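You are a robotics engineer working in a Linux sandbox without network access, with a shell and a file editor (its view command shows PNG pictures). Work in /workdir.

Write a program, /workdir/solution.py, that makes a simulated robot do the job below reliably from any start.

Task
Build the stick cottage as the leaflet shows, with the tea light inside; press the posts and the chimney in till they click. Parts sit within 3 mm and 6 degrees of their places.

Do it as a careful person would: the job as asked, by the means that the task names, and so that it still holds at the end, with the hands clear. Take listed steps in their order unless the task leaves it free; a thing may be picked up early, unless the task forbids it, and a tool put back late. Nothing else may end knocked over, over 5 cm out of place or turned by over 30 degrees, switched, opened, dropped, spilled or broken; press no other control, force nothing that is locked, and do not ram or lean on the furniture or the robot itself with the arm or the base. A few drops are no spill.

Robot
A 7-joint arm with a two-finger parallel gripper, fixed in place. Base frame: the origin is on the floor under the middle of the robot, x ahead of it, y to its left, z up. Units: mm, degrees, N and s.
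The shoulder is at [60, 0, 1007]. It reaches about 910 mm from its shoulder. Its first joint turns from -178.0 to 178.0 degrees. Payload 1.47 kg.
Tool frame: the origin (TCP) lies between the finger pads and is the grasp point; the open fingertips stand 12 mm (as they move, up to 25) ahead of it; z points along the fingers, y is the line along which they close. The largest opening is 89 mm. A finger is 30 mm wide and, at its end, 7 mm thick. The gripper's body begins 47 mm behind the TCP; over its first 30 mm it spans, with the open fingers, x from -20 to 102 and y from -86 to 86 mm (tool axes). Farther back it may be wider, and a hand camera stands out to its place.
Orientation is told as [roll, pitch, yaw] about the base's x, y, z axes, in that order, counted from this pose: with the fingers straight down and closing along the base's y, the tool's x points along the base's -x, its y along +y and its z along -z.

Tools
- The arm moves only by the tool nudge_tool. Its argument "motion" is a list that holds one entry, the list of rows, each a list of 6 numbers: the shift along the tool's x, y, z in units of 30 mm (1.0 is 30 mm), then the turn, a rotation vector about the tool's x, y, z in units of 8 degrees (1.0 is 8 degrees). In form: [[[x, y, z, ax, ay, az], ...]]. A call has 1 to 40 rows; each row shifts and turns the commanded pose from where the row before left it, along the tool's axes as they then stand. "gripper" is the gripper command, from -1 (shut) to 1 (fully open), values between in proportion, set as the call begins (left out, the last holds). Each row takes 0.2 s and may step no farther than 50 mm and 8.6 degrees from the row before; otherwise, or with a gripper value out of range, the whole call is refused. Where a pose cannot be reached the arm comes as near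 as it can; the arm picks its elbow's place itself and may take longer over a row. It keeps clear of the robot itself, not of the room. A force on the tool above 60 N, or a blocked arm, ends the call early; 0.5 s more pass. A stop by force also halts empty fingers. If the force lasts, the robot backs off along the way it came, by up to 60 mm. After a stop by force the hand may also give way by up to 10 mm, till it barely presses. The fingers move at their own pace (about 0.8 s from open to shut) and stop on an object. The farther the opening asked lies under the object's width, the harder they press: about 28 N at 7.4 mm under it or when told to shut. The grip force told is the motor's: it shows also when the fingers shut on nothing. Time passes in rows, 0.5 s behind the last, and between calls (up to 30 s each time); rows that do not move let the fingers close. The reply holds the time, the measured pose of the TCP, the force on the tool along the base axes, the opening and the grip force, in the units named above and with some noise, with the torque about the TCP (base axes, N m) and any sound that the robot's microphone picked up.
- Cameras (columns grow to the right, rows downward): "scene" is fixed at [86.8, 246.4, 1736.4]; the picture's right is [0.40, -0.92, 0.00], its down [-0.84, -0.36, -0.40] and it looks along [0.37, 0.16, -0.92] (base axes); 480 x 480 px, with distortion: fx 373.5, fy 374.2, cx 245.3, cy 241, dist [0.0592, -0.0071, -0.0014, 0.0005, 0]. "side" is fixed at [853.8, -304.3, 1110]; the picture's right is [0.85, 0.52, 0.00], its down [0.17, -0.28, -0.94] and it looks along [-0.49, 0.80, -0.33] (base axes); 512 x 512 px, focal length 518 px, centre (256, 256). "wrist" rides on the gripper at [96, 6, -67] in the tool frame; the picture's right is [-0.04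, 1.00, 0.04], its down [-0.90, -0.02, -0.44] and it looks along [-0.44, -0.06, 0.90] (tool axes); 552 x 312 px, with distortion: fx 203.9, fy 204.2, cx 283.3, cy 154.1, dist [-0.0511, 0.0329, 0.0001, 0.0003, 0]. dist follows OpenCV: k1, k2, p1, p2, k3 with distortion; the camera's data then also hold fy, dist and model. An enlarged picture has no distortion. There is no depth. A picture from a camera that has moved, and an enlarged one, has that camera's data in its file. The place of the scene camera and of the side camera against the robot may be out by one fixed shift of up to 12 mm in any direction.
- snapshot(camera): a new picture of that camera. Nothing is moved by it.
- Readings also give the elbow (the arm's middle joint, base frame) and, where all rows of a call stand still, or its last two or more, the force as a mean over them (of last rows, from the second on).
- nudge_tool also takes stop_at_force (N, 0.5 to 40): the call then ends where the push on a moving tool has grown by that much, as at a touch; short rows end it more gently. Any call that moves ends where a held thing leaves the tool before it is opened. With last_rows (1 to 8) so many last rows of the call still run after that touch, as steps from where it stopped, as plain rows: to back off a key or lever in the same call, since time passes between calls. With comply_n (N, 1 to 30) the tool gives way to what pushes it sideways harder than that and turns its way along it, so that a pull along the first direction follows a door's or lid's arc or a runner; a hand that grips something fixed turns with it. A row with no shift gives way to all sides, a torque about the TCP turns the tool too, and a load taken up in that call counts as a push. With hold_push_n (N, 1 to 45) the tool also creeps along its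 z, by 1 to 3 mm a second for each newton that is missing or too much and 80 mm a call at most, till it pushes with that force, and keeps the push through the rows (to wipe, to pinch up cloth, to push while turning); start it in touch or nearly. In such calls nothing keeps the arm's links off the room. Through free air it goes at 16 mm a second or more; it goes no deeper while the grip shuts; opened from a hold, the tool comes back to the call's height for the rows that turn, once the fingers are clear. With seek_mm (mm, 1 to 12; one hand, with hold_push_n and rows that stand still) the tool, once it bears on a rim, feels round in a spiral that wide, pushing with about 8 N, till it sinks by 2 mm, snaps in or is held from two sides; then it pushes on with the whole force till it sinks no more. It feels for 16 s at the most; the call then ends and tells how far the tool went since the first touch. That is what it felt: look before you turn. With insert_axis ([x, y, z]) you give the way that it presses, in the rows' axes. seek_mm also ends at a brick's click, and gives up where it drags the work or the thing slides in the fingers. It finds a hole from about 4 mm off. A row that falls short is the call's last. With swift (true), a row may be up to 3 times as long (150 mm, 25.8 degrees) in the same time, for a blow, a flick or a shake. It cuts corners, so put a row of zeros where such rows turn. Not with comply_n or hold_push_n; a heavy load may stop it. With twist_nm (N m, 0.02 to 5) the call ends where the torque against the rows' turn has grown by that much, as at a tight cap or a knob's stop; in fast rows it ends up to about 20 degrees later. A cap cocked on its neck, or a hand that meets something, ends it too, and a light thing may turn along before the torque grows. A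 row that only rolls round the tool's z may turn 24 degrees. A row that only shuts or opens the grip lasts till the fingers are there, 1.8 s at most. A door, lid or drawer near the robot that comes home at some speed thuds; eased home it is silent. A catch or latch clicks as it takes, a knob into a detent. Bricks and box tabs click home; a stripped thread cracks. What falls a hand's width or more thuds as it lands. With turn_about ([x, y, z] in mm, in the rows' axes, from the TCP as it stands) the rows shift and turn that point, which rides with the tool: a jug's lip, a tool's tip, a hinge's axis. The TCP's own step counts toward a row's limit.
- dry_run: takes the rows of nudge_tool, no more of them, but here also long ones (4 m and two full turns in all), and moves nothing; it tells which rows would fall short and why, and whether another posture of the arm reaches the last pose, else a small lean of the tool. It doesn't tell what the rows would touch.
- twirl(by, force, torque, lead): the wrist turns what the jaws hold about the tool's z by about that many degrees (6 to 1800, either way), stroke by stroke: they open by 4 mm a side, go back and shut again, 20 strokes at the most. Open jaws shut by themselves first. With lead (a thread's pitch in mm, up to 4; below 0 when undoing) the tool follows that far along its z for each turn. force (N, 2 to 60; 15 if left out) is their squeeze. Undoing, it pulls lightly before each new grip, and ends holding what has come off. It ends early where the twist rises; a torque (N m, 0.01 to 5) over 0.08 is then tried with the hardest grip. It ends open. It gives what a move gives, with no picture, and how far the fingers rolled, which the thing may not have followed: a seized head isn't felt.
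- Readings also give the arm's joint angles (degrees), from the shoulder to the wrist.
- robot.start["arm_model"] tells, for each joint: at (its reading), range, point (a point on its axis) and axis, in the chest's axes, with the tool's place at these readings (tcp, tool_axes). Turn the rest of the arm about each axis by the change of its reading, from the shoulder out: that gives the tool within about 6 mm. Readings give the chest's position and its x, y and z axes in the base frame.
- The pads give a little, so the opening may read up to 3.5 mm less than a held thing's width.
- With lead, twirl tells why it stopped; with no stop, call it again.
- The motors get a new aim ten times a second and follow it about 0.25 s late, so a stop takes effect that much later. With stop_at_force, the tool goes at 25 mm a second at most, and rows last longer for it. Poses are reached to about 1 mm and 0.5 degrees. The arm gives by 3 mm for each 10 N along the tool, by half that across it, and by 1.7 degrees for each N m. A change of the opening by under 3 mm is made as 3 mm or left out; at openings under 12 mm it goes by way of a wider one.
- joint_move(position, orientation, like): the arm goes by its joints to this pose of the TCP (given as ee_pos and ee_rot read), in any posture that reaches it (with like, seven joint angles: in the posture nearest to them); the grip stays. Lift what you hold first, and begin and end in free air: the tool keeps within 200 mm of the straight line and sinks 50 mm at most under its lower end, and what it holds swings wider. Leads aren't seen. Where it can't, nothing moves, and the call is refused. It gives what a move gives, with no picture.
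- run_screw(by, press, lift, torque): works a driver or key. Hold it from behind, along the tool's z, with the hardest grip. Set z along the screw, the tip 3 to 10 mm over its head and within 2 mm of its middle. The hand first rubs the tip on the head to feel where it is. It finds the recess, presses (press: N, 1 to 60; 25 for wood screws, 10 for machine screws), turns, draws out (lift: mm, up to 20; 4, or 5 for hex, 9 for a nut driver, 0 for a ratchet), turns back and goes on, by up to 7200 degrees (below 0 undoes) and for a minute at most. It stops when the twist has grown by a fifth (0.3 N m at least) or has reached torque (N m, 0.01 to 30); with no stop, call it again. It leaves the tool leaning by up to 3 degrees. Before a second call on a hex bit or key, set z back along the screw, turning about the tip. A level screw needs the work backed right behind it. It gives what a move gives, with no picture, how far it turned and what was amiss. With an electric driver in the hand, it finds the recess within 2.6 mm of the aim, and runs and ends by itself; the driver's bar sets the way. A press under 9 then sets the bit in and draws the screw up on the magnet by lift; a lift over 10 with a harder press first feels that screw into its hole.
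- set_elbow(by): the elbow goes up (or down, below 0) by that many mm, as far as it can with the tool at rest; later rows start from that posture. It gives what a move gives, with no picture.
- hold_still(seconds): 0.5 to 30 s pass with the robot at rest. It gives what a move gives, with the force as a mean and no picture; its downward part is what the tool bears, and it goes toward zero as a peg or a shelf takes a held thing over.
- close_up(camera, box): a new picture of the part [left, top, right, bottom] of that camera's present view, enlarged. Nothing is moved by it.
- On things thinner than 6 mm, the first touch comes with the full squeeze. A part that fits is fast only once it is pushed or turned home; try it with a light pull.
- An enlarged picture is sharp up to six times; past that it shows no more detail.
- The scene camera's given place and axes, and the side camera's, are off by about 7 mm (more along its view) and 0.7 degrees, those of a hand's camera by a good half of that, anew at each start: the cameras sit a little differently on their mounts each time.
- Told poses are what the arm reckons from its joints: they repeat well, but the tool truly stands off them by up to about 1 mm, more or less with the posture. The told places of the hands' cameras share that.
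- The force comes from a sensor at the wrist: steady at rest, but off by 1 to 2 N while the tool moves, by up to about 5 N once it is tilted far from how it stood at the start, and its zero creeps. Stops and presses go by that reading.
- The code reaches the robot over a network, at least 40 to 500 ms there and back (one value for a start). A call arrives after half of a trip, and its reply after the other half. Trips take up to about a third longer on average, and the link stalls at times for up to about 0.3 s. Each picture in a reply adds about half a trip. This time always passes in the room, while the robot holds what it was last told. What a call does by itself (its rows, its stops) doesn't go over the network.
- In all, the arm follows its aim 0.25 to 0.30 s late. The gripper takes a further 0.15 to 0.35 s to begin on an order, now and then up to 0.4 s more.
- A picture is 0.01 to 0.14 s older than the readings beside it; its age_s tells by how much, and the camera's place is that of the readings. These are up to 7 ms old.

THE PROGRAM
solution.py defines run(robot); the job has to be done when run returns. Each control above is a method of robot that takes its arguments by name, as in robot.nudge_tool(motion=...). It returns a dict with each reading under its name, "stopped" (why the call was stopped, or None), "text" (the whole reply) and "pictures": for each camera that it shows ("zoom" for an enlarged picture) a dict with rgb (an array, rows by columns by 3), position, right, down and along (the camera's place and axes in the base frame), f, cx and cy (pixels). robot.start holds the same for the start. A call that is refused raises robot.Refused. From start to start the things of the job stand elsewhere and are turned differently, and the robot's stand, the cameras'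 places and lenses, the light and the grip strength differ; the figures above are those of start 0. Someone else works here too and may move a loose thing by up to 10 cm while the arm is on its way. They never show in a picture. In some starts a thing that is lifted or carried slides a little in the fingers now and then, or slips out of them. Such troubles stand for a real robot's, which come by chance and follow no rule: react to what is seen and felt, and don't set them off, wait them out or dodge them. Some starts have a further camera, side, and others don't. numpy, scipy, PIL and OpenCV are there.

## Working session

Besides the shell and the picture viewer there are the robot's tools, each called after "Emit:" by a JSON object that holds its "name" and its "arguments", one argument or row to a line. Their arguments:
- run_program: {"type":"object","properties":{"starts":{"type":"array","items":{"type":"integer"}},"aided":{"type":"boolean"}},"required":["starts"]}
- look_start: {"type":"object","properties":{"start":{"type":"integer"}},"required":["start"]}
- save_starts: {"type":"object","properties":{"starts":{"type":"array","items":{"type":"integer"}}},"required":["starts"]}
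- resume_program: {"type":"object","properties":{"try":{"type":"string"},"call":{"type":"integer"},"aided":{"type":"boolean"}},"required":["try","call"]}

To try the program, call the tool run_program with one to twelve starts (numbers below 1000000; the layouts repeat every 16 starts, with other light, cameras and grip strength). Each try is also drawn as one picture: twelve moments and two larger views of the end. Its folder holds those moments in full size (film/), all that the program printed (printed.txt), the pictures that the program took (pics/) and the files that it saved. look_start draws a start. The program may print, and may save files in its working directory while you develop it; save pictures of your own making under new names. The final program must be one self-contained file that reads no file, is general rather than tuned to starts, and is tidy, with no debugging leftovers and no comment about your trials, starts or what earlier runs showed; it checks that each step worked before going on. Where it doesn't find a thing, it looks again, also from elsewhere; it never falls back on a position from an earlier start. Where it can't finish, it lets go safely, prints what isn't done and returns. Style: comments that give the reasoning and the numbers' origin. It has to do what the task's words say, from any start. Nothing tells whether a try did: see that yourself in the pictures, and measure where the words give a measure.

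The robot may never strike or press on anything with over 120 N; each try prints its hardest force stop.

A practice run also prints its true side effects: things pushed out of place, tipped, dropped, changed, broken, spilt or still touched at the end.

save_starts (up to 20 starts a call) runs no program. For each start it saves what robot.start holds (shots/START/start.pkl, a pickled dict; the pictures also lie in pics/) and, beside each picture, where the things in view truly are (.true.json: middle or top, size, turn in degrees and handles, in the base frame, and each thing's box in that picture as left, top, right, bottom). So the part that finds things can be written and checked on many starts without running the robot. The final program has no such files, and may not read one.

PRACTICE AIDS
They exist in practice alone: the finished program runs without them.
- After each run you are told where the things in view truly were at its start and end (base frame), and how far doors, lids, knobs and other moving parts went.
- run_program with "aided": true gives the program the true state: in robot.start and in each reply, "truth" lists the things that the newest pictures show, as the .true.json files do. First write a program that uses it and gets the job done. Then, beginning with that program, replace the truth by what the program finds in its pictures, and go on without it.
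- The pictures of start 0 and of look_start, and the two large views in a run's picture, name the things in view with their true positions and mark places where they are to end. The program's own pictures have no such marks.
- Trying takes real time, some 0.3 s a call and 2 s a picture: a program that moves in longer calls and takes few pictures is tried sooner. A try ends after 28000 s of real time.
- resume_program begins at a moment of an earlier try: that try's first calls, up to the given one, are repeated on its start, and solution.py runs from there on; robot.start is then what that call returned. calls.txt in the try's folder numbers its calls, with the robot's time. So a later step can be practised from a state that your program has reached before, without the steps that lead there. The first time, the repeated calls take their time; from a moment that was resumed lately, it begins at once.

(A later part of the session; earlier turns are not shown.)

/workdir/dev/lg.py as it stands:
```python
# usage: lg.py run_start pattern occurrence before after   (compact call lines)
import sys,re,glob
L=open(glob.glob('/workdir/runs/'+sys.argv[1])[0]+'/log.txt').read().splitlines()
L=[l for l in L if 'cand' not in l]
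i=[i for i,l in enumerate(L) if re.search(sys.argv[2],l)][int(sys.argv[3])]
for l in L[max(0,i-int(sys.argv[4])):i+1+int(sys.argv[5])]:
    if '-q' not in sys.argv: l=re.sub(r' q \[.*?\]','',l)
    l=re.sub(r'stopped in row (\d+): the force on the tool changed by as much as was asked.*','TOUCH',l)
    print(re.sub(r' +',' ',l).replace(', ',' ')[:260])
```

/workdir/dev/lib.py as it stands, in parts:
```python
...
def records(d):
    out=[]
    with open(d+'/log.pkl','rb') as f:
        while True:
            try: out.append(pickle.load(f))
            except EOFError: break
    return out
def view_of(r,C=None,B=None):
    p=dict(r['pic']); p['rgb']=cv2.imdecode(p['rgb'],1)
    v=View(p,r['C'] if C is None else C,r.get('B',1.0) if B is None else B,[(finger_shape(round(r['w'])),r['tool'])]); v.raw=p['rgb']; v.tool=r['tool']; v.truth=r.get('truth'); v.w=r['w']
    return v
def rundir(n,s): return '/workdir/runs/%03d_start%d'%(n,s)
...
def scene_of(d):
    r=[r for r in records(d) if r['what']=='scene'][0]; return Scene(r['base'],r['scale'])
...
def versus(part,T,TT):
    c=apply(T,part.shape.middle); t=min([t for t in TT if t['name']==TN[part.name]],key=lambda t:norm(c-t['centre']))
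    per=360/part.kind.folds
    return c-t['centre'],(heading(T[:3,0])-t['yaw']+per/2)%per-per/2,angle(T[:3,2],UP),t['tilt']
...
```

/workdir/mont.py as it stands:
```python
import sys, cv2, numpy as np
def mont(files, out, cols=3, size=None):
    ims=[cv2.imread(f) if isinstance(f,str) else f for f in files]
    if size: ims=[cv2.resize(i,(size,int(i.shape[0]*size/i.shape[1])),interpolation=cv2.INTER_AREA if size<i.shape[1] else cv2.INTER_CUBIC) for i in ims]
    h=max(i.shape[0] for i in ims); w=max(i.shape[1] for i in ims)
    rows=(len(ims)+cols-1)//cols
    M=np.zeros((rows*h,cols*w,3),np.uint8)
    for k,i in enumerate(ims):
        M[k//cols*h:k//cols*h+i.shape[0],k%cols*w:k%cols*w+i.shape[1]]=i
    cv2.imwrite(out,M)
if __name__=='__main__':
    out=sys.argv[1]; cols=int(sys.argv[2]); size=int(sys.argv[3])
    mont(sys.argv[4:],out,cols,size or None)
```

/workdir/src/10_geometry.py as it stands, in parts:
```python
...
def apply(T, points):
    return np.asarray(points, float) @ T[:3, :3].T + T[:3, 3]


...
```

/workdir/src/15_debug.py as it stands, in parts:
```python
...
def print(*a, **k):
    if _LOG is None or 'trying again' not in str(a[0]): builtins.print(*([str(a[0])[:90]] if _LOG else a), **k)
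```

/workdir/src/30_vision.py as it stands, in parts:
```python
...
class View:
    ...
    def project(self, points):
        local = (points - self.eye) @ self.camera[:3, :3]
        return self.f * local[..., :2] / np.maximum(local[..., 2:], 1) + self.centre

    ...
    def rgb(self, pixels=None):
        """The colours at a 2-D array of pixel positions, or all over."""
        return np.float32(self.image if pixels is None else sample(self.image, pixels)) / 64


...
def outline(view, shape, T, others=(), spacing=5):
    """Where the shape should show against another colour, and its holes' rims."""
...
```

Emit:
{"name": "run_program", "arguments": {
  "starts": [0,1,2,3,4,6,7,9,11,13,14,15],
  "aided": true
}}

```text
start 0: the program ran to its end; ended at 835 s after 497 calls; force stops 0; side effects: none; picture: runs/014_start0/film.png
truly, at the start (base frame, mm): plain wall panel middle [321.0, 676.0, 776.0], turned -38.0 degrees; window panel middle [196.0, 775.0, 776.0], turned 169.0 degrees; window panel middle [257.0, 592.0, 776.0], turned -38.0 degrees; door panel middle [140.0, 664.0, 776.0], turned -88.0 degrees; battery tea light middle [206.0, 426.0, 752.0], turned -59.0 degrees; stick roof middle [586.0, 391.0, 772.0], turned 56.0 degrees; picket fence middle [631.0, 197.0, 760.0], turned 142.0 degrees; picket fence middle [695.0, 295.0, 760.0], turned 137.0 degrees; grooved post middle [221.0, 482.0, 790.0], turned -129.0 degrees; grooved post middle [174.0, 518.0, 790.0], turned 142.0 degrees; grooved post middle [152.0, 546.0, 788.0], turned 151.0 degrees; grooved post middle [57.0, 605.0, 788.0], turned 143.0 degrees; chimney middle [659.0, 131.0, 746.0], turned -150.0 degrees
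truly, at the end (base frame, mm): plain wall panel middle [470.0, 558.0, 791.0], turned -38.0 degrees; window panel middle [390.0, 548.0, 791.0], turned -128.0 degrees; window panel middle [481.0, 479.0, 791.0], turned -127.0 degrees; door panel middle [401.0, 468.0, 791.0], turned -38.0 degrees; battery tea light middle [436.0, 514.0, 764.0], turned 179.0 degrees; stick roof middle [435.0, 514.0, 867.0], turned 142.0 degrees; picket fence middle [326.0, 452.0, 764.0], turned 143.0 degrees; picket fence middle [406.0, 392.0, 764.0], turned -37.0 degrees; grooved post middle [425.0, 593.0, 793.0], turned -128.0 degrees; grooved post middle [515.0, 524.0, 793.0], turned 143.0 degrees; grooved post middle [355.0, 502.0, 793.0], turned 143.0 degrees; grooved post middle [446.0, 433.0, 793.0], turned 142.0 degrees; chimney middle [435.0, 514.0, 909.0], turned 151.0 degrees; cottage kit board middle [408.0, 477.0, 743.0], turned -38.0 degrees; garden baseboard middle [419.0, 492.0, 746.0], turned -37.0 degrees
The cottage is built.

start 1: the program ran to its end; ended at 847 s after 560 calls; force stops 0; side effects: none; picture: runs/014_start1/film.png
truly, at the start (base frame, mm): plain wall panel middle [380.0, 551.0, 778.0], turned -47.0 degrees; window panel middle [283.0, 655.0, 778.0], turned -47.0 degrees; window panel middle [304.0, 480.0, 778.0], turned -47.0 degrees; door panel middle [212.0, 558.0, 778.0], turned 24.0 degrees; battery tea light middle [328.0, 262.0, 758.0], turned 105.0 degrees; stick roof middle [724.0, 199.0, 774.0], turned -141.0 degrees; picket fence middle [609.0, 52.0, 762.0], turned 121.0 degrees; picket fence middle [661.0, 71.0, 762.0], turned 131.0 degrees; grooved post middle [250.0, 377.0, 791.0], turned -47.0 degrees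; grooved post middle [210.0, 420.0, 791.0], turned 131.0 degrees; grooved post middle [170.0, 463.0, 791.0], turned 38.0 degrees; grooved post middle [129.0, 506.0, 791.0], turned -47.0 degrees; chimney middle [575.0, 1.0, 748.0], turned -167.0 degrees; garden baseboard middle [447.0, 354.0, 748.0], turned -47.0 degrees; cottage kit board middle [433.0, 341.0, 745.0], turned -47.0 degrees
truly, at the end (base frame, mm): plain wall panel middle [509.0, 411.0, 793.0], turned -47.0 degrees; window panel middle [428.0, 414.0, 793.0], turned -137.0 degrees; window panel middle [507.0, 331.0, 793.0], turned -137.0 degrees; door panel middle [426.0, 334.0, 793.0], turned -47.0 degrees; battery tea light middle [468.0, 372.0, 766.0], turned 124.0 degrees; stick roof middle [466.0, 373.0, 869.0], turned -47.0 degrees; picket fence middle [350.0, 331.0, 766.0], turned 133.0 degrees; picket fence middle [417.0, 259.0, 766.0], turned 134.0 degrees; grooved post middle [470.0, 453.0, 794.0], turned -47.0 degrees; grooved post middle [548.0, 370.0, 794.0], turned 133.0 degrees; grooved post middle [387.0, 375.0, 794.0], turned 43.0 degrees; grooved post middle [465.0, 292.0, 794.0], turned -137.0 degrees; chimney middle [466.0, 373.0, 910.0], turned -132.0 degrees; cottage kit board middle [433.0, 341.0, 745.0], turned -47.0 degrees; garden baseboard middle [448.0, 354.0, 748.0], turned -47.0 degrees
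The cottage is built.

start 2: the program ran to its end; ended at 506 s after 391 calls; force stops 0; side effects: none; picture: runs/014_start2/film.png
truly, at the start (base frame, mm): plain wall panel middle [170.0, 608.0, 780.0], turned -36.0 degrees; window panel middle [56.0, 692.0, 780.0], turned -36.0 degrees; window panel middle [109.0, 525.0, 780.0], turned -36.0 degrees; door panel middle [-6.0, 608.0, 780.0], turned -36.0 degrees; battery tea light middle [313.0, 158.0, 752.0], turned -173.0 degrees; stick roof middle [600.0, 316.0, 776.0], turned 169.0 degrees; picket fence middle [479.0, 122.0, 765.0], turned 131.0 degrees; picket fence middle [535.0, 191.0, 765.0], turned 160.0 degrees; grooved post middle [75.0, 415.0, 794.0], turned -36.0 degrees; grooved post middle [7.0, 455.0, 792.0], turned 140.0 degrees; grooved post middle [-19.0, 484.0, 794.0], turned 144.0 degrees; grooved post middle [-67.0, 518.0, 794.0], turned -36.0 degrees; chimney middle [410.0, 97.0, 750.0], turned -114.0 degrees; garden baseboard middle [272.0, 428.0, 750.0], turned -36.0 degrees; cottage kit board middle [261.0, 413.0, 748.0], turned -36.0 degrees; leaflet middle [490.0, 654.0, 871.0], turned -35.0 degrees
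truly, at the end (base frame, mm): plain wall panel middle [321.0, 496.0, 795.0], turned -36.0 degrees; window panel middle [242.0, 483.0, 795.0], turned -126.0 degrees; window panel middle [334.0, 417.0, 795.0], turned -126.0 degrees; door panel middle [254.0, 405.0, 795.0], turned -36.0 degrees; battery tea light middle [287.0, 450.0, 769.0], turned -173.0 degrees; stick roof middle [288.0, 451.0, 871.0], turned 144.0 degrees; picket fence middle [480.0, 122.0, 765.0], turned 131.0 degrees; picket fence middle [535.0, 191.0, 765.0], turned 160.0 degrees; grooved post middle [275.0, 529.0, 797.0], turned -35.0 degrees; grooved post middle [367.0, 463.0, 797.0], turned 144.0 degrees; grooved post middle [209.0, 438.0, 797.0], turned 144.0 degrees; grooved post middle [300.0, 371.0, 797.0], turned -36.0 degrees; chimney middle [410.0, 97.0, 750.0], turned -114.0 degrees; garden baseboard middle [272.0, 429.0, 750.0], turned -36.0 degrees; cottage kit board middle [261.0, 413.0, 748.0], turned -36.0 degrees; leaflet middle [490.0, 654.0, 871.0], turned -35.0 degrees
Stopped: there is no way to take the chimney as it lies. Not done: step 8 (chimney), step

start 3: the program ran to its end; ended at 953 s after 683 calls; force stops 0; side effects: none; picture: runs/014_start3/film.png
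truly, at the start (base frame, mm): plain wall panel middle [677.0, 13.0, 772.0], turned -103.0 degrees; window panel middle [708.0, 153.0, 772.0], turned -103.0 degrees; window panel middle [575.0, 36.0, 772.0], turned -103.0 degrees; door panel middle [591.0, 184.0, 772.0], turned 69.0 degrees; battery tea light middle [335.0, -408.0, 752.0], turned 8.0 degrees; stick roof middle [591.0, -469.0, 768.0], turned -98.0 degrees; picket fence middle [386.0, -477.0, 757.0], turned 80.0 degrees; picket fence middle [453.0, -486.0, 757.0], turned 76.0 degrees; grooved post middle [458.0, 0.0, 784.0], turned 62.0 degrees; grooved post middle [473.0, 81.0, 786.0], turned -103.0 degrees; grooved post middle [486.0, 139.0, 786.0], turned -103.0 degrees; grooved post middle [499.0, 196.0, 786.0], turned -12.0 degrees; chimney middle [331.0, -486.0, 742.0], turned 179.0 degrees
truly, at the end (base frame, mm): plain wall panel middle [634.0, -172.0, 787.0], turned -103.0 degrees; window panel middle [591.0, -104.0, 787.0], turned 168.0 degrees; window panel middle [566.0, -216.0, 787.0], turned 167.0 degrees; door panel middle [522.0, -147.0, 787.0], turned 77.0 degrees; battery tea light middle [578.0, -159.0, 760.0], turned 9.0 degrees; stick roof middle [578.0, -161.0, 864.0], turned -102.0 degrees; picket fence middle [455.0, -184.0, 760.0], turned 78.0 degrees; picket fence middle [478.0, -86.0, 760.0], turned 77.0 degrees; grooved post middle [646.0, -117.0, 789.0], turned 77.0 degrees; grooved post middle [621.0, -228.0, 789.0], turned -102.0 degrees; grooved post middle [535.0, -92.0, 789.0], turned -103.0 degrees; grooved post middle [510.0, -203.0, 789.0], turned -103.0 degrees; chimney middle [578.0, -161.0, 905.0], turned 72.0 degrees; cottage kit board middle [533.0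, -150.0, 740.0], turned -103.0 degrees; garden baseboard middle [552.0, -154.0, 742.0], turned -103.0 degrees
The cottage is built.

start 4: the program ran to its end; ended at 671 s after 504 calls; force stops 0; side effects: none; picture: runs/014_start4/film.png
truly, at the start (base frame, mm): plain wall panel middle [344.0, 689.0, 769.0], turned -40.0 degrees; window panel middle [236.0, 780.0, 769.0], turned -40.0 degrees; window panel middle [278.0, 610.0, 769.0], turned -40.0 degrees; door panel middle [191.0, 683.0, 769.0], turned 58.0 degrees; battery tea light middle [514.0, 335.0, 750.0], turned -27.0 degrees; stick roof middle [607.0, 396.0, 765.0], turned -131.0 degrees; picket fence middle [631.0, 205.0, 754.0], turned 140.0 degrees; picket fence middle [690.0, 297.0, 754.0], turned 143.0 degrees; grooved post middle [238.0, 503.0, 783.0], turned -40.0 degrees; grooved post middle [193.0, 540.0, 783.0], turned 141.0 degrees; grooved post middle [122.0, 579.0, 781.0], turned 132.0 degrees; grooved post middle [104.0, 615.0, 783.0], turned -40.0 degrees; chimney middle [685.0, 191.0, 740.0], turned -101.0 degrees; cottage kit board middle [422.0, 490.0, 737.0], turned -40.0 degrees; garden baseboard middle [434.0, 504.0, 740.0], turned -40.0 degrees
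truly, at the end (base frame, mm): plain wall panel middle [486.0, 568.0, 784.0], turned -40.0 degrees; window panel middle [407.0, 560.0, 784.0], turned -130.0 degrees; window panel middle [494.0, 489.0, 784.0], turned -130.0 degrees; door panel middle [415.0, 481.0, 784.0], turned -40.0 degrees; battery tea light middle [451.0, 524.0, 758.0], turned 6.0 degrees; stick roof middle [451.0, 524.0, 860.0], turned -39.0 degrees; picket fence middle [416.0, 406.0, 758.0], turned 140.0 degrees; picket fence middle [341.0, 469.0, 758.0], turned 141.0 degrees; grooved post middle [443.0, 604.0, 786.0], turned -39.0 degrees; grooved post middle [530.0, 532.0, 786.0], turned 140.0 degrees; grooved post middle [371.0, 517.0, 786.0], turned 140.0 degrees; grooved post middle [458.0, 445.0, 786.0], turned -39.0 degrees; chimney middle [451.0, 524.0, 901.0], turned -28.0 degrees; cottage kit board middle [422.0, 490.0, 737.0], turned -40.0 degrees; garden baseboard middle [434.0, 504.0, 740.0], turned -40.0 degrees
The cottage is built.

start 6: the program ran to its end; ended at 816 s after 509 calls; force stops 0; side effects: none; picture: runs/014_start6/film.png
truly, at the start (base frame, mm): plain wall panel middle [345.0, 664.0, 767.0], turned -40.0 degrees; window panel middle [236.0, 756.0, 767.0], turned -40.0 degrees; window panel middle [277.0, 584.0, 767.0], turned -40.0 degrees; door panel middle [168.0, 676.0, 767.0], turned -40.0 degrees; battery tea light middle [528.0, 149.0, 743.0], turned -121.0 degrees; stick roof middle [623.0, 349.0, 763.0], turned 64.0 degrees; picket fence middle [607.0, 171.0, 752.0], turned 147.0 degrees; picket fence middle [694.0, 241.0, 752.0], turned 140.0 degrees; grooved post middle [213.0, 457.0, 779.0], turned 123.0 degrees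; grooved post middle [190.0, 513.0, 781.0], turned -40.0 degrees; grooved post middle [139.0, 530.0, 779.0], turned 147.0 degrees; grooved post middle [109.0, 570.0, 779.0], turned 144.0 degrees; chimney middle [705.0, 156.0, 737.0], turned 61.0 degrees; cottage kit board middle [423.0, 460.0, 735.0], turned -40.0 degrees; garden baseboard middle [435.0, 474.0, 737.0], turned -40.0 degrees
truly, at the end (base frame, mm): plain wall panel middle [490.0, 539.0, 782.0], turned -41.0 degrees; window panel middle [410.0, 532.0, 782.0], turned -130.0 degrees; window panel middle [497.0, 458.0, 782.0], turned -130.0 degrees; door panel middle [416.0, 451.0, 782.0], turned -40.0 degrees; battery tea light middle [454.0, 495.0, 756.0], turned -1.0 degrees; stick roof middle [454.0, 495.0, 859.0], turned 139.0 degrees; picket fence middle [341.0, 440.0, 755.0], turned 140.0 degrees; picket fence middle [417.0, 375.0, 755.0], turned -41.0 degrees; grooved post middle [447.0, 576.0, 784.0], turned 140.0 degrees; grooved post middle [534.0, 501.0, 784.0], turned -40.0 degrees; grooved post middle [372.0, 488.0, 784.0], turned 140.0 degrees; grooved post middle [460.0, 414.0, 784.0], turned 140.0 degrees; chimney middle [454.0, 495.0, 901.0], turned -156.0 degrees; cottage kit board middle [423.0, 460.0, 735.0], turned -40.0 degrees; garden baseboard middle [436.0, 474.0, 737.0], turned -40.0 degrees
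The cottage is built.

start 7: the program ran to its end; ended at 820 s after 538 calls; force stops 0; side effects: none; picture: runs/014_start7/film.png
truly, at the start (base frame, mm): plain wall panel middle [465.0, 421.0, 779.0], turned -53.0 degrees; window panel middle [379.0, 537.0, 779.0], turned -53.0 degrees; window panel middle [380.0, 358.0, 779.0], turned -53.0 degrees; door panel middle [290.0, 463.0, 779.0], turned 170.0 degrees; battery tea light middle [367.0, 101.0, 755.0], turned 40.0 degrees; stick roof middle [657.0, 75.0, 775.0], turned 18.0 degrees; picket fence middle [619.0, -125.0, 764.0], turned 124.0 degrees; picket fence middle [696.0, -76.0, 764.0], turned 130.0 degrees; grooved post middle [315.0, 261.0, 793.0], turned 127.0 degrees; grooved post middle [289.0, 289.0, 791.0], turned 131.0 degrees; grooved post middle [244.0, 357.0, 793.0], turned -53.0 degrees; grooved post middle [183.0, 411.0, 791.0], turned 145.0 degrees; chimney middle [402.0, 32.0, 741.0], turned -148.0 degrees; garden baseboard middle [511.0, 216.0, 749.0], turned -53.0 degrees; cottage kit board middle [495.0, 204.0, 746.0], turned -53.0 degrees
truly, at the end (base frame, mm): plain wall panel middle [579.0, 267.0, 794.0], turned -53.0 degrees; window panel middle [498.0, 279.0, 794.0], turned -143.0 degrees; window panel middle [567.0, 186.0, 794.0], turned -143.0 degrees; door panel middle [487.0, 198.0, 794.0], turned 127.0 degrees; battery tea light middle [533.0, 231.0, 767.0], turned 100.0 degrees; stick roof middle [533.0, 233.0, 871.0], turned 127.0 degrees; picket fence middle [410.0, 204.0, 767.0], turned 127.0 degrees; picket fence middle [470.0, 124.0, 767.0], turned -53.0 degrees; grooved post middle [544.0, 313.0, 796.0], turned 126.0 degrees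; grooved post middle [613.0, 221.0, 796.0], turned 127.0 degrees; grooved post middle [452.0, 244.0, 796.0], turned -54.0 degrees; grooved post middle [521.0, 152.0, 796.0], turned -53.0 degrees; chimney middle [533.0, 233.0, 913.0], turned -152.0 degrees; cottage kit board middle [495.0, 204.0, 746.0], turned -53.0 degrees; garden baseboard middle [511.0, 216.0, 749.0], turned -53.0 degrees
The cottage is built.

start 9: the program ran to its end; ended at 807 s after 584 calls; force stops 0; side effects: none; picture: runs/014_start9/film.png
truly, at the start (base frame, mm): plain wall panel middle [404.0, 646.0, 770.0], turned -46.0 degrees; window panel middle [307.0, 748.0, 770.0], turned -46.0 degrees; window panel middle [330.0, 575.0, 770.0], turned -46.0 degrees; door panel middle [218.0, 680.0, 770.0], turned -117.0 degrees; battery tea light middle [561.0, 119.0, 750.0], turned -50.0 degrees; stick roof middle [619.0, 282.0, 766.0], turned 70.0 degrees; picket fence middle [640.0, 109.0, 755.0], turned 137.0 degrees; picket fence middle [702.0, 198.0, 755.0], turned 134.0 degrees; grooved post middle [252.0, 478.0, 782.0], turned 118.0 degrees; grooved post middle [266.0, 508.0, 782.0], turned 33.0 degrees; grooved post middle [169.0, 565.0, 782.0], turned 143.0 degrees; grooved post middle [157.0, 600.0, 784.0], turned 134.0 degrees; chimney middle [325.0, 345.0, 735.0], turned -152.0 degrees; garden baseboard middle [473.0, 452.0, 741.0], turned -46.0 degrees; cottage kit board middle [459.0, 439.0, 738.0], turned -46.0 degrees
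truly, at the end (base frame, mm): plain wall panel middle [533.0, 509.0, 785.0], turned -46.0 degrees; window panel middle [453.0, 511.0, 785.0], turned -137.0 degrees; window panel middle [531.0, 429.0, 785.0], turned -137.0 degrees; door panel middle [452.0, 431.0, 785.0], turned 133.0 degrees; battery tea light middle [492.0, 470.0, 759.0], turned 13.0 degrees; stick roof middle [492.0, 469.0, 860.0], turned 134.0 degrees; picket fence middle [445.0, 357.0, 759.0], turned 133.0 degrees; picket fence middle [377.0, 428.0, 759.0], turned 134.0 degrees; grooved post middle [572.0, 468.0, 787.0], turned 133.0 degrees; grooved post middle [494.0, 550.0, 787.0], turned -47.0 degrees; grooved post middle [413.0, 472.0, 787.0], turned 134.0 degrees; grooved post middle [490.0, 390.0, 787.0], turned 134.0 degrees; chimney middle [492.0, 469.0, 901.0], turned 143.0 degrees; cottage kit board middle [459.0, 439.0, 738.0], turned -46.0 degrees; garden baseboard middle [473.0, 452.0, 741.0], turned -46.0 degrees
The cottage is built.

start 11: the program ran to its end; ended at 599 s after 610 calls; force stops 0; side effects: none; picture: runs/014_start11/film.png
truly, at the start (base frame, mm): plain wall panel middle [439.0, 629.0, 776.0], turned -48.0 degrees; window panel middle [344.0, 734.0, 776.0], turned -48.0 degrees; window panel middle [362.0, 559.0, 776.0], turned -48.0 degrees; door panel middle [280.0, 657.0, 776.0], turned -24.0 degrees; battery tea light middle [453.0, 211.0, 753.0], turned 159.0 degrees; stick roof middle [685.0, 301.0, 773.0], turned 115.0 degrees; picket fence middle [657.0, 129.0, 761.0], turned 149.0 degrees; picket fence middle [739.0, 170.0, 761.0], turned 133.0 degrees; grooved post middle [306.0, 459.0, 790.0], turned -48.0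 degrees; grooved post middle [267.0, 502.0, 790.0], turned -48.0 degrees; grooved post middle [228.0, 546.0, 790.0], turned -48.0 degrees; grooved post middle [189.0, 589.0, 790.0], turned -48.0 degrees; chimney middle [536.0, 187.0, 747.0], turned 31.0 degrees; garden baseboard middle [502.0, 431.0, 747.0], turned -48.0 degrees; cottage kit board middle [488.0, 419.0, 744.0], turned -48.0 degrees
truly, at the end (base frame, mm): plain wall panel middle [439.0, 629.0, 776.0], turned -48.0 degrees; window panel middle [344.0, 734.0, 776.0], turned -48.0 degrees; window panel middle [362.0, 559.0, 776.0], turned -48.0 degrees; door panel middle [280.0, 657.0, 776.0], turned -24.0 degrees; battery tea light middle [452.0, 211.0, 753.0], turned 159.0 degrees; stick roof middle [685.0, 301.0, 773.0], turned 115.0 degrees; picket fence middle [657.0, 129.0, 761.0], turned 149.0 degrees; picket fence middle [739.0, 170.0, 761.0], turned 133.0 degrees; grooved post middle [527.0, 529.0, 793.0], turned 41.0 degrees; grooved post middle [602.0, 444.0, 793.0], turned -49.0 degrees; grooved post middle [442.0, 454.0, 793.0], turned -48.0 degrees; grooved post middle [435.0, 401.0, 762.0], turned -102.0 degrees; chimney middle [536.0, 187.0, 747.0], turned 31.0 degrees
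Stopped: the post is nowhere to be seen. Not done: step 2 (post), step 3 (tea light), step

start 13: the program ran to its end; ended at 771 s after 604 calls; force stops 0; side effects: none; picture: runs/014_start13/film.png
truly, at the start (base frame, mm): plain wall panel middle [450.0, 407.0, 776.0], turned -57.0 degrees; window panel middle [369.0, 531.0, 776.0], turned -57.0 degrees; window panel middle [359.0, 347.0, 776.0], turned -57.0 degrees; door panel middle [277.0, 488.0, 776.0], turned 8.0 degrees; battery tea light middle [465.0, -75.0, 755.0], turned -97.0 degrees; stick roof middle [631.0, 47.0, 772.0], turned -52.0 degrees; picket fence middle [591.0, -169.0, 760.0], turned 123.0 degrees; picket fence middle [653.0, -110.0, 760.0], turned 116.0 degrees; grooved post middle [288.0, 229.0, 788.0], turned -68.0 degrees; grooved post middle [270.0, 286.0, 788.0], turned 107.0 degrees; grooved post middle [218.0, 354.0, 790.0], turned -57.0 degrees; grooved post middle [185.0, 406.0, 790.0], turned 123.0 degrees; chimney middle [485.0, -122.0, 745.0], turned -127.0 degrees; garden baseboard middle [484.0, 193.0, 744.0], turned -57.0 degrees; cottage kit board middle [468.0, 182.0, 742.0], turned -57.0 degrees
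truly, at the end (base frame, mm): plain wall panel middle [557.0, 241.0, 791.0], turned -57.0 degrees; window panel middle [475.0, 259.0, 791.0], turned -147.0 degrees; window panel middle [541.0, 159.0, 791.0], turned -147.0 degrees; door panel middle [458.0, 177.0, 791.0], turned -57.0 degrees; battery tea light middle [507.0, 209.0, 764.0], turned -43.0 degrees; stick roof middle [508.0, 209.0, 871.0], turned -57.0 degrees; picket fence middle [436.0, 101.0, 764.0], turned -57.0 degrees; picket fence middle [381.0, 187.0, 764.0], turned 123.0 degrees; grooved post middle [525.0, 291.0, 793.0], turned -57.0 degrees; grooved post middle [590.0, 192.0, 793.0], turned 33.0 degrees; grooved post middle [426.0, 226.0, 793.0], turned -57.0 degrees; grooved post middle [491.0, 126.0, 793.0], turned 34.0 degrees; chimney middle [508.0, 209.0, 914.0], turned -67.0 degrees; cottage kit board middle [468.0, 182.0, 742.0], turned -57.0 degrees; garden baseboard middle [485.0, 194.0, 744.0], turned -57.0 degrees; leaflet middle [725.0, 374.0, 866.0], turned -49.0 degrees
The cottage is built.

start 14: the program ran to its end; ended at 628 s after 490 calls; force stops 0; side effects: none; picture: runs/014_start14/film.png
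truly, at the start (base frame, mm): plain wall panel middle [247.0, 574.0, 784.0], turned -42.0 degrees; window panel middle [139.0, 671.0, 784.0], turned -42.0 degrees; window panel middle [176.0, 495.0, 784.0], turned -42.0 degrees; door panel middle [51.0, 574.0, 784.0], turned 180.0 degrees; battery tea light middle [469.0, 172.0, 764.0], turned -138.0 degrees; stick roof middle [526.0, 279.0, 780.0], turned -113.0 degrees; picket fence middle [522.0, 66.0, 769.0], turned 138.0 degrees; picket fence middle [587.0, 137.0, 769.0], turned 138.0 degrees; grooved post middle [130.0, 387.0, 798.0], turned -42.0 degrees; grooved post middle [86.0, 427.0, 798.0], turned -42.0 degrees; grooved post middle [41.0, 467.0, 798.0], turned -42.0 degrees; grooved post middle [-3.0, 507.0, 798.0], turned -42.0 degrees; chimney middle [518.0, 17.0, 754.0], turned -84.0 degrees; garden baseboard middle [332.0, 380.0, 754.0], turned -42.0 degrees; cottage kit board middle [319.0, 366.0, 751.0], turned -42.0 degrees
truly, at the end (base frame, mm): plain wall panel middle [389.0, 445.0, 800.0], turned -42.0 degrees; window panel middle [307.0, 441.0, 800.0], turned -132.0 degrees; window panel middle [393.0, 362.0, 800.0], turned -132.0 degrees; door panel middle [312.0, 358.0, 800.0], turned 138.0 degrees; battery tea light middle [350.0, 401.0, 773.0], turned -139.0 degrees; stick roof middle [350.0, 402.0, 877.0], turned -42.0 degrees; picket fence middle [235.0, 349.0, 773.0], turned -42.0 degrees; picket fence middle [310.0, 282.0, 773.0], turned 138.0 degrees; grooved post middle [346.0, 483.0, 801.0], turned -42.0 degrees; grooved post middle [432.0, 405.0, 801.0], turned -43.0 degrees; grooved post middle [268.0, 397.0, 801.0], turned -43.0 degrees; grooved post middle [354.0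, 320.0, 801.0], turned -42.0 degrees; chimney middle [350.0, 402.0, 919.0], turned -50.0 degrees; cottage kit board middle [319.0, 366.0, 751.0], turned -42.0 degrees; garden baseboard middle [332.0, 381.0, 754.0], turned -42.0 degrees; leaflet middle [537.0, 588.0, 879.0], turned -36.0 degrees
The cottage is built.

start 15: the program ran to its end; ended at 825 s after 584 calls; force stops 0; side effects: none; picture: runs/014_start15/film.png
truly, at the start (base frame, mm): plain wall panel middle [553.0, 513.0, 780.0], turned -52.0 degrees; window panel middle [467.0, 623.0, 780.0], turned -52.0 degrees; window panel middle [482.0, 437.0, 780.0], turned 106.0 degrees; door panel middle [370.0, 570.0, 780.0], turned 47.0 degrees; battery tea light middle [574.0, 114.0, 760.0], turned -84.0 degrees; stick roof middle [724.0, 125.0, 776.0], turned 31.0 degrees; picket fence middle [706.0, -14.0, 765.0], turned 112.0 degrees; picket fence middle [789.0, 18.0, 765.0], turned 131.0 degrees; grooved post middle [415.0, 328.0, 792.0], turned 121.0 degrees; grooved post middle [374.0, 400.0, 793.0], turned -52.0 degrees; grooved post middle [339.0, 445.0, 793.0], turned -52.0 degrees; grooved post middle [286.0, 513.0, 792.0], turned 56.0 degrees; chimney middle [811.0, -97.0, 743.0], turned 148.0 degrees; cottage kit board middle [587.0, 302.0, 748.0], turned -52.0 degrees; garden baseboard middle [602.0, 313.0, 750.0], turned -52.0 degrees
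truly, at the end (base frame, mm): plain wall panel middle [667.0, 363.0, 795.0], turned -52.0 degrees; window panel middle [588.0, 374.0, 795.0], turned -143.0 degrees; window panel middle [657.0, 285.0, 795.0], turned 38.0 degrees; door panel middle [578.0, 295.0, 795.0], turned -52.0 degrees; battery tea light middle [622.0, 330.0, 769.0], turned -98.0 degrees; stick roof middle [622.0, 329.0, 870.0], turned 128.0 degrees; picket fence middle [504.0, 299.0, 769.0], turned 128.0 degrees; picket fence middle [563.0, 222.0, 769.0], turned 127.0 degrees; grooved post middle [633.0, 408.0, 796.0], turned 128.0 degrees; grooved post middle [701.0, 319.0, 796.0], turned -53.0 degrees; grooved post middle [544.0, 339.0, 796.0], turned -52.0 degrees; grooved post middle [612.0, 250.0, 796.0], turned 128.0 degrees; chimney middle [622.0, 329.0, 911.0], turned -128.0 degrees; cottage kit board middle [587.0, 302.0, 748.0], turned -52.0 degrees; garden baseboard middle [602.0, 313.0, 750.0], turned -52.0 degrees
The cottage is built.
```

```bash
cd /workdir && export OMP_NUM_THREADS=1 OPENBLAS_NUM_THREADS=1 && cp -r src src_014 && python3 dev/sm.py 14; grep -h SLID runs/014*/log.txt | cut -c1-70
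```

```text
0(L0) t834 snaps 5 BUILT creep 0.4 n13 worst 1.2 fence tilt 0| roof@346:the roof isn't where it was; search 0.83; fenc@445:rim; fenc@454:rim
1(L1) t847 snaps 5 BUILT creep 1.1 n13 worst 1.7  roof tilt 0| search 0.78; tea @263:the tea light isn't where it was; search 0.82; chim@457:rim; chim@474:the chimney isn't where it was; search 0.66; fenc@519:rim
2(L2) t505 snaps 4 FAIL creep 1.3 n13 worst 407.1 imney tilt 180| 
3(L3) t952 snaps 5 BUILT creep 1.0 n13 worst 1.4 fence tilt 0| post@133:SLID; tea @229:the tea light isn't where it was; search 0.83; door@368:rim; chim:detour; chim@443:rim; chim@454:rim; chim@463:rim; chim@473:rim; chim@483:rim; chim@494:rim; chim@495:SLID; chim@504:rim; chim@515:rim; chim@516:the chimney doesn't go in; chim@549:rim; chim@560:rim; chim@571:rim; chim@581:rim; fenc@665:rim
4(L4) t671 snaps 5 BUILT creep 0.2 n13 worst 1.3 imney tilt 0| roof@353:SLID; chim:detour; fenc@461:rim
6(L6) t816 snaps 5 BUILT creep 1.5 n13 worst 1.5 fence tilt 0| post@189:SLID; roof@356:SLID; chim:detour; fenc@452:stopped in row 5: the held thing left the tool; the commanded pose i; search 0.78
7(L7) t819 snaps 5 BUILT creep 0.1 n13 worst 1.3 fence tilt 0| post@140:'thud'}; post@140:stopped in row 7: the held thing left the tool; the commanded pose i; search 0.88; post@265:stopped in row 7: the held thing left the tool; the commanded pose i; search 0.94
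9(L9) t807 snaps 5 BUILT creep 0.3 n13 worst 1.1  roof tilt 0| post@189:stopped in row 8: the held thing left the tool; the commanded pose i; post@210:the fingers didn't close on the post; search 0.79; chim@457:rim; chim@468:rim; chim@479:rim; chim@491:rim; chim@503:rim
11(L11) t599 snaps 3 FAIL n13 worst 317.0 fence tilt 90| post@134:'thud'}; post@134:stopped in row 8: the held thing left the tool; the commanded pose i; search 0.89; post:detour; post@193:'thud'}; post@193:stopped in row 6: the held thing left the tool; the commanded pose i; search 0.89; post@231:SLID; post@240:rim; post@333:stopped in row 11: the held thing left the tool; the commanded pose ; search 0.29; search 0.51; search 0.37; search 0.52; search 0.22; search 0.48; search 0.29; search 0.30; search 0.21; search 0.23; search 0.23
13(L13) t769 snaps 5 BUILT creep 1.5 n13 worst 1.5 light tilt 0| tea @248:SLID; roof@370:stopped in row 4: the held thing left the tool; the commanded pose i; search 0.75; chim@440:rim; chim@441:SLID; chim@452:rim; chim@453:SLID; chim@463:rim; chim@464:SLID; chim@474:rim; chim@485:rim; chim@486:SLID; chim@496:rim; chim@507:rim; chim@517:rim; chim@518:the chimney doesn't go in
14(L14) t626 snaps 5 BUILT creep 0.4 n13 worst 1.2 panel tilt 0| chim@415:rim
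15(L15) t824 snaps 5 BUILT creep 0.7 n13 worst 1.8 light tilt 0| post@211:stopped in row 6: the held thing left the tool; the commanded pose i; search 0.85; post:detour; fenc@459:SLID; fenc@469:rim; fenc@470:SLID; fenc@491:stopped in row 11: the held thing left the tool; the commanded pose ; search 0.82; fenc@529:stopped in row 8: the held thing left the tool; the commanded pose i; search 0.82
SLID [-1.5  -0.49  1.5   0.17  0.   -1.01]
SLID [ 1.    0.02  3.5   0.07 -0.   -0.  ]
SLID [ 2.   -0.02 -2.   -0.04  0.   -0.04]
SLID [ 1.5   0.04 -1.5   0.11  0.    0.11]
SLID [ 1.5   0.06 -1.5   0.17 -0.    0.16]
SLID [ 1.5  -0.01 -1.5  -0.03  0.   -0.04]
SLID [ 1.   -0.12  4.   -0.25 -0.    0.39]
SLID [ 2.5   0.1   2.    0.18 -0.    0.25]
SLID [ 0.   -0.38  2.   -0.04 -0.   -0.44]
SLID [ 1.5   0.06 -1.5   0.18 -0.    0.16]
SLID [ 0.5  -0.02  4.   -0.08 -0.    0.34]
SLID [-0.5  -0.06  2.5   0.25  0.   -0.07]
SLID [ 0.51  0.03  4.5   0.69 -0.   -0.69]
```

```bash
cd /workdir && export OMP_NUM_THREADS=1 OPENBLAS_NUM_THREADS=1 && for s in 1 3 9 13 14 0 7; do echo "== $s"; python3 dev/lg.py 014_start$s 'PLAN chimney True' 0 0 400 | sed '/STEP/,$d' | grep -E 'PLAN|host|lowered|hold|SLID|sits' | head -8 | cut -c1-100 | tr '\n' ';'; echo; done; python3 dev/lg.py 014_start9 'PLAN chimney True' 0 0 34 | tail -22 | cut -c1-120
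```

```text
== 1
PLAN chimney True 50.40 slant 24.47 60.18 askew 0.00 short 0 w 18.05;hold [-1.5 -0.39 1. -0.07 -0. 0.15];host [ 0.07 2.06 0.03 -0. 0. -0.15] 0.61;lowered [-0.49 -0.19 3.51];hold [-1.5 -0.29 1. 0.01 0. 0. ];host [ 0.02 0.21 0.01 -0. 0. 0.01] 0.62;lowered [-0.67 -0.54 3.27];sits [-0.66 -2.6 1.38] 0.42;
== 3
PLAN chimney True 34.59 slant 39.00 45.11 askew 0.00 short 0 w 18.09;hold [ 0. 0.11 0. 0.28 -0. 0.28];host [ 0.09 -0.44 0. 0. -0. 0.02] 0.86;lowered [0.1 0.78 9.04];hold [ 0.5 -0.03 -0.5 -0.07 -0. -0.08];host [ 0.18 -0.28 0. 0. -0. 0.01] 0.86;lowered [ 0.7 -0.23 9.4 ];hold [ 1. 0.01 -1. 0. 0. 0.01];
== 9
PLAN chimney True 26.17 slant 16.22 45.09 askew 0.00 short 0 w 17.82;hold [ 1. -0.13 -1. -0.38 -0. -0.31];host [ 0.46 -0.16 0. 0. 0. -0. ] 0.85;lowered [ 0.22 -0.12 5.07];hold [ 0. -0.08 0. -0.19 -0. -0.17];host [ 0.26 -0.17 0. 0. 0. -0.02] 0.86;lowered [-1.08 -1.28 3.64];hold [ 0.5 -0.13 -0.5 -0.32 0. -0.29];
== 13
PLAN chimney True 35.52 slant 40.14 45.07 askew 0.00 short 0 w 18.80;hold [ 1. -0. -1. 0.01 0. -0.02];host [ 0.49 0.76 -0. -0. -0. -0.01] 0.72;lowered [ 0.28 0.46 11.04];SLID [ 2. -0.02 -2. -0.04 0. -0.04];host [-0.02 0.23 -0. -0. -0. -0.01] 0.76;lowered [-1.11 -0.46 12.52];SLID [ 1.5 0.04 -1.5 0.11 0. 0.11];
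== 14
PLAN chimney True 39.77 slant 39.82 44.96 askew 0.00 short 0 w 18.34;hold [ 1. -0.21 -1.5 -0.57 -0. -0.52];host [-0.31 -0.01 0. -0. 0. -0.01] 0.88;lowered [0.05 0. 4.29];hold [ 0. -0.06 0. -0.18 -0. -0.17];host [-0.49 -0.11 0. -0. 0. -0. ] 0.86;lowered [ 0.46 -0.03 2.54];sits [ 0.53 -0.11 3.79] 0.77;
== 0
PLAN chimney True 41.37 slant 45.10 45.00 askew 0.00 short 0 w 18.12;hold [ 0. -0.48 0.5 0.24 0. -0.26];host [ 0.26 -0.25 0.02 0. 0. -0.05] 0.80;lowered [0.26 0.55 1.79];sits [0.16 0.77 0.78] 0.28;
== 7
PLAN chimney True 50.26 slant 40.43 45.02 askew 0.00 short 0 w 18.25;hold [-0. 0.37 0. -0.28 0. 0.18];host [ 0. 0.27 0.02 -0. -0. -0.01] 0.72;lowered [ 0.49 -0.08 2.17];sits [ 0.6 -0.45 0.87] 0.85;
 .447 t616/596 [475.4 486.7 949.7] [-0.3 44.4 133.6] F [ 0.2 0. -0.9] w 17.90 
 pic 145
 evidence 0.71
hold [ 1. -0.13 -1. -0.38 -0. -0.31]
 shown 1.00
 .449 t619/599 [477.6 486.1 932.1] [-0.9 44.2 132.6] F [ 0.6 0.1 -0.8] w 17.90 
 pic 146
host [ 0.46 -0.16 0. 0. 0. -0. ] 0.85
 .451 t621/601 [476.1 486.4 928.4] [-1.3 44.6 132.9] F [ 0.4 -0.3 -0.9] w 17.90 
 .452 t622/602 [476.9 486.0 927.6] [-0.9 44.2 132.6] F [ 0.4 0.1 -0.9] w 17.90 
 .453 t624/604 [477.1 486.3 921.4] [-0.8 44.3 132.9] F [-0.1 -0.2 0.4] w 17.90 TOUCH
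 .454 t625/606 [477.1 486.1 921.3] [-1.0 44.4 132.8] F [ 0. -0.2 2.4] w 17.90 
 .455 t626/608 [477.2 485.9 921.2] [-1.2 44.5 132.7] F [0. 0.1 4.8] w 17.90 
 .456 t628/611 [477.4 485.8 921.2] [-0.8 44.5 133.0] F [-0.1 0.1 6.2] w 17.90 
 .457 t629/612 [477.1 486.1 921.5] [-0.7 44.5 133.0] F [-0.2 -0.1 0.4] w 17.90 
lowered [ 0.22 -0.12 5.07]
 .458 t631/615 [477.3 485.4 947.2] [-0.8 44.5 133.0] F [-0.1 -0.4 -1.1] w 17.90 
 pic 147
 evidence 0.72
hold [ 0. -0.08 0. -0.19 -0. -0.17]
 shown 1.00
 .460 t633/617 [477.5 485.6 933.9] [-0.7 44.5 133.0] F [ 0. -0.4 -1.1] w 17.90 
```

```bash
cd /workdir && export OMP_NUM_THREADS=1 OPENBLAS_NUM_THREADS=1 && python3 - <<'E'
import sys; sys.path.insert(0,'dev')
from lib import *
ims=[]
for s in (1,3,9,13):
    d=rundir(14,s); sc=scene_of(d); R=records(d); P=[r for r in R if r['what']=='pic']
    hs=[r for r in R if r['what']=='hold' and r['name']=='chimney']; r=hs[1 if s==3 else 0]; r2=hs[2 if s==3 else 1]
    for k,rr in((0,r),(1,r2)):
        p=P[r['at']-1+k]; v=view_of(p); ch=sc.parts[r['index']]; roof=sc.parts[0]
        im=cv2.resize(np.clip(255*(v.rgb()/255)**.6,0,255).astype(np.uint8)[...,::-1],None,fx=1.5,fy=1.5,interpolation=cv2.INTER_CUBIC)
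        for sh,T in((ch.shape,p['tool']@r['H']),(roof.shape,r2['poses'][0])):
            o=outline(v,sh,T,[],spacing=4)
            for q in (v.project(apply(T,o.points))+.5)*1.5-.5: cv2.circle(im,(int(round(q[0])),int(round(q[1]))),1,(255,255,0),-1)
        ims.append(im[:,200:630] if k==0 else im[:,80:750])
    print(s,p['n'],'roof',versus(roof,r['poses'][0],p['truth']),versus(roof,r2['poses'][0],p['truth'])[0],'ch',versus(ch,p['tool']@r['H'],p['truth']))
cv2.imwrite('v/show.png',cv2.resize(np.vstack([np.hstack(ims[:4]),np.hstack(ims[4:])]),None,fx=.9,fy=.9,interpolation=cv2.INTER_AREA))
E
```

```text
1 157 roof (array([-0.54,  0.62, -0.5 ]), np.float64(0.0027473073253645452), np.float64(0.3644661388785635), 0) [-0.47  2.68 -0.47] ch (array([-0.34,  1.93, -0.11]), np.float64(-6.6115879274015015), np.float64(0.7831639752523991), 2)
3 148 roof (array([-0.38,  0.11, -1.  ]), np.float64(0.20717859335439925), np.float64(0.10810778078942651), 0) [-0.29 -0.32 -0.99] ch (array([-2.68,  1.23, -0.32]), np.float64(-4.819832191004238), np.float64(0.21634441260678858), 11)
9 146 roof (array([-0.24, -0.15, -0.58]), np.float64(-0.5230779144302176), np.float64(0.19745454614645927), 0) [ 0.22 -0.31 -0.58] ch (array([ 0.58, -0.54,  0.91]), np.float64(1.4182514827323445), np.float64(0.6558885935943296), 1)
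13 142 roof (array([-1.39,  0.51, -1.07]), np.float64(0.343923742887398), np.float64(0.32960168651174104), 0) [-0.9   1.27 -1.07] ch (array([-3.22, -0.03, -0.94]), np.float64(-6.68813646250112), np.float64(0.2920411812100974), 11)
```

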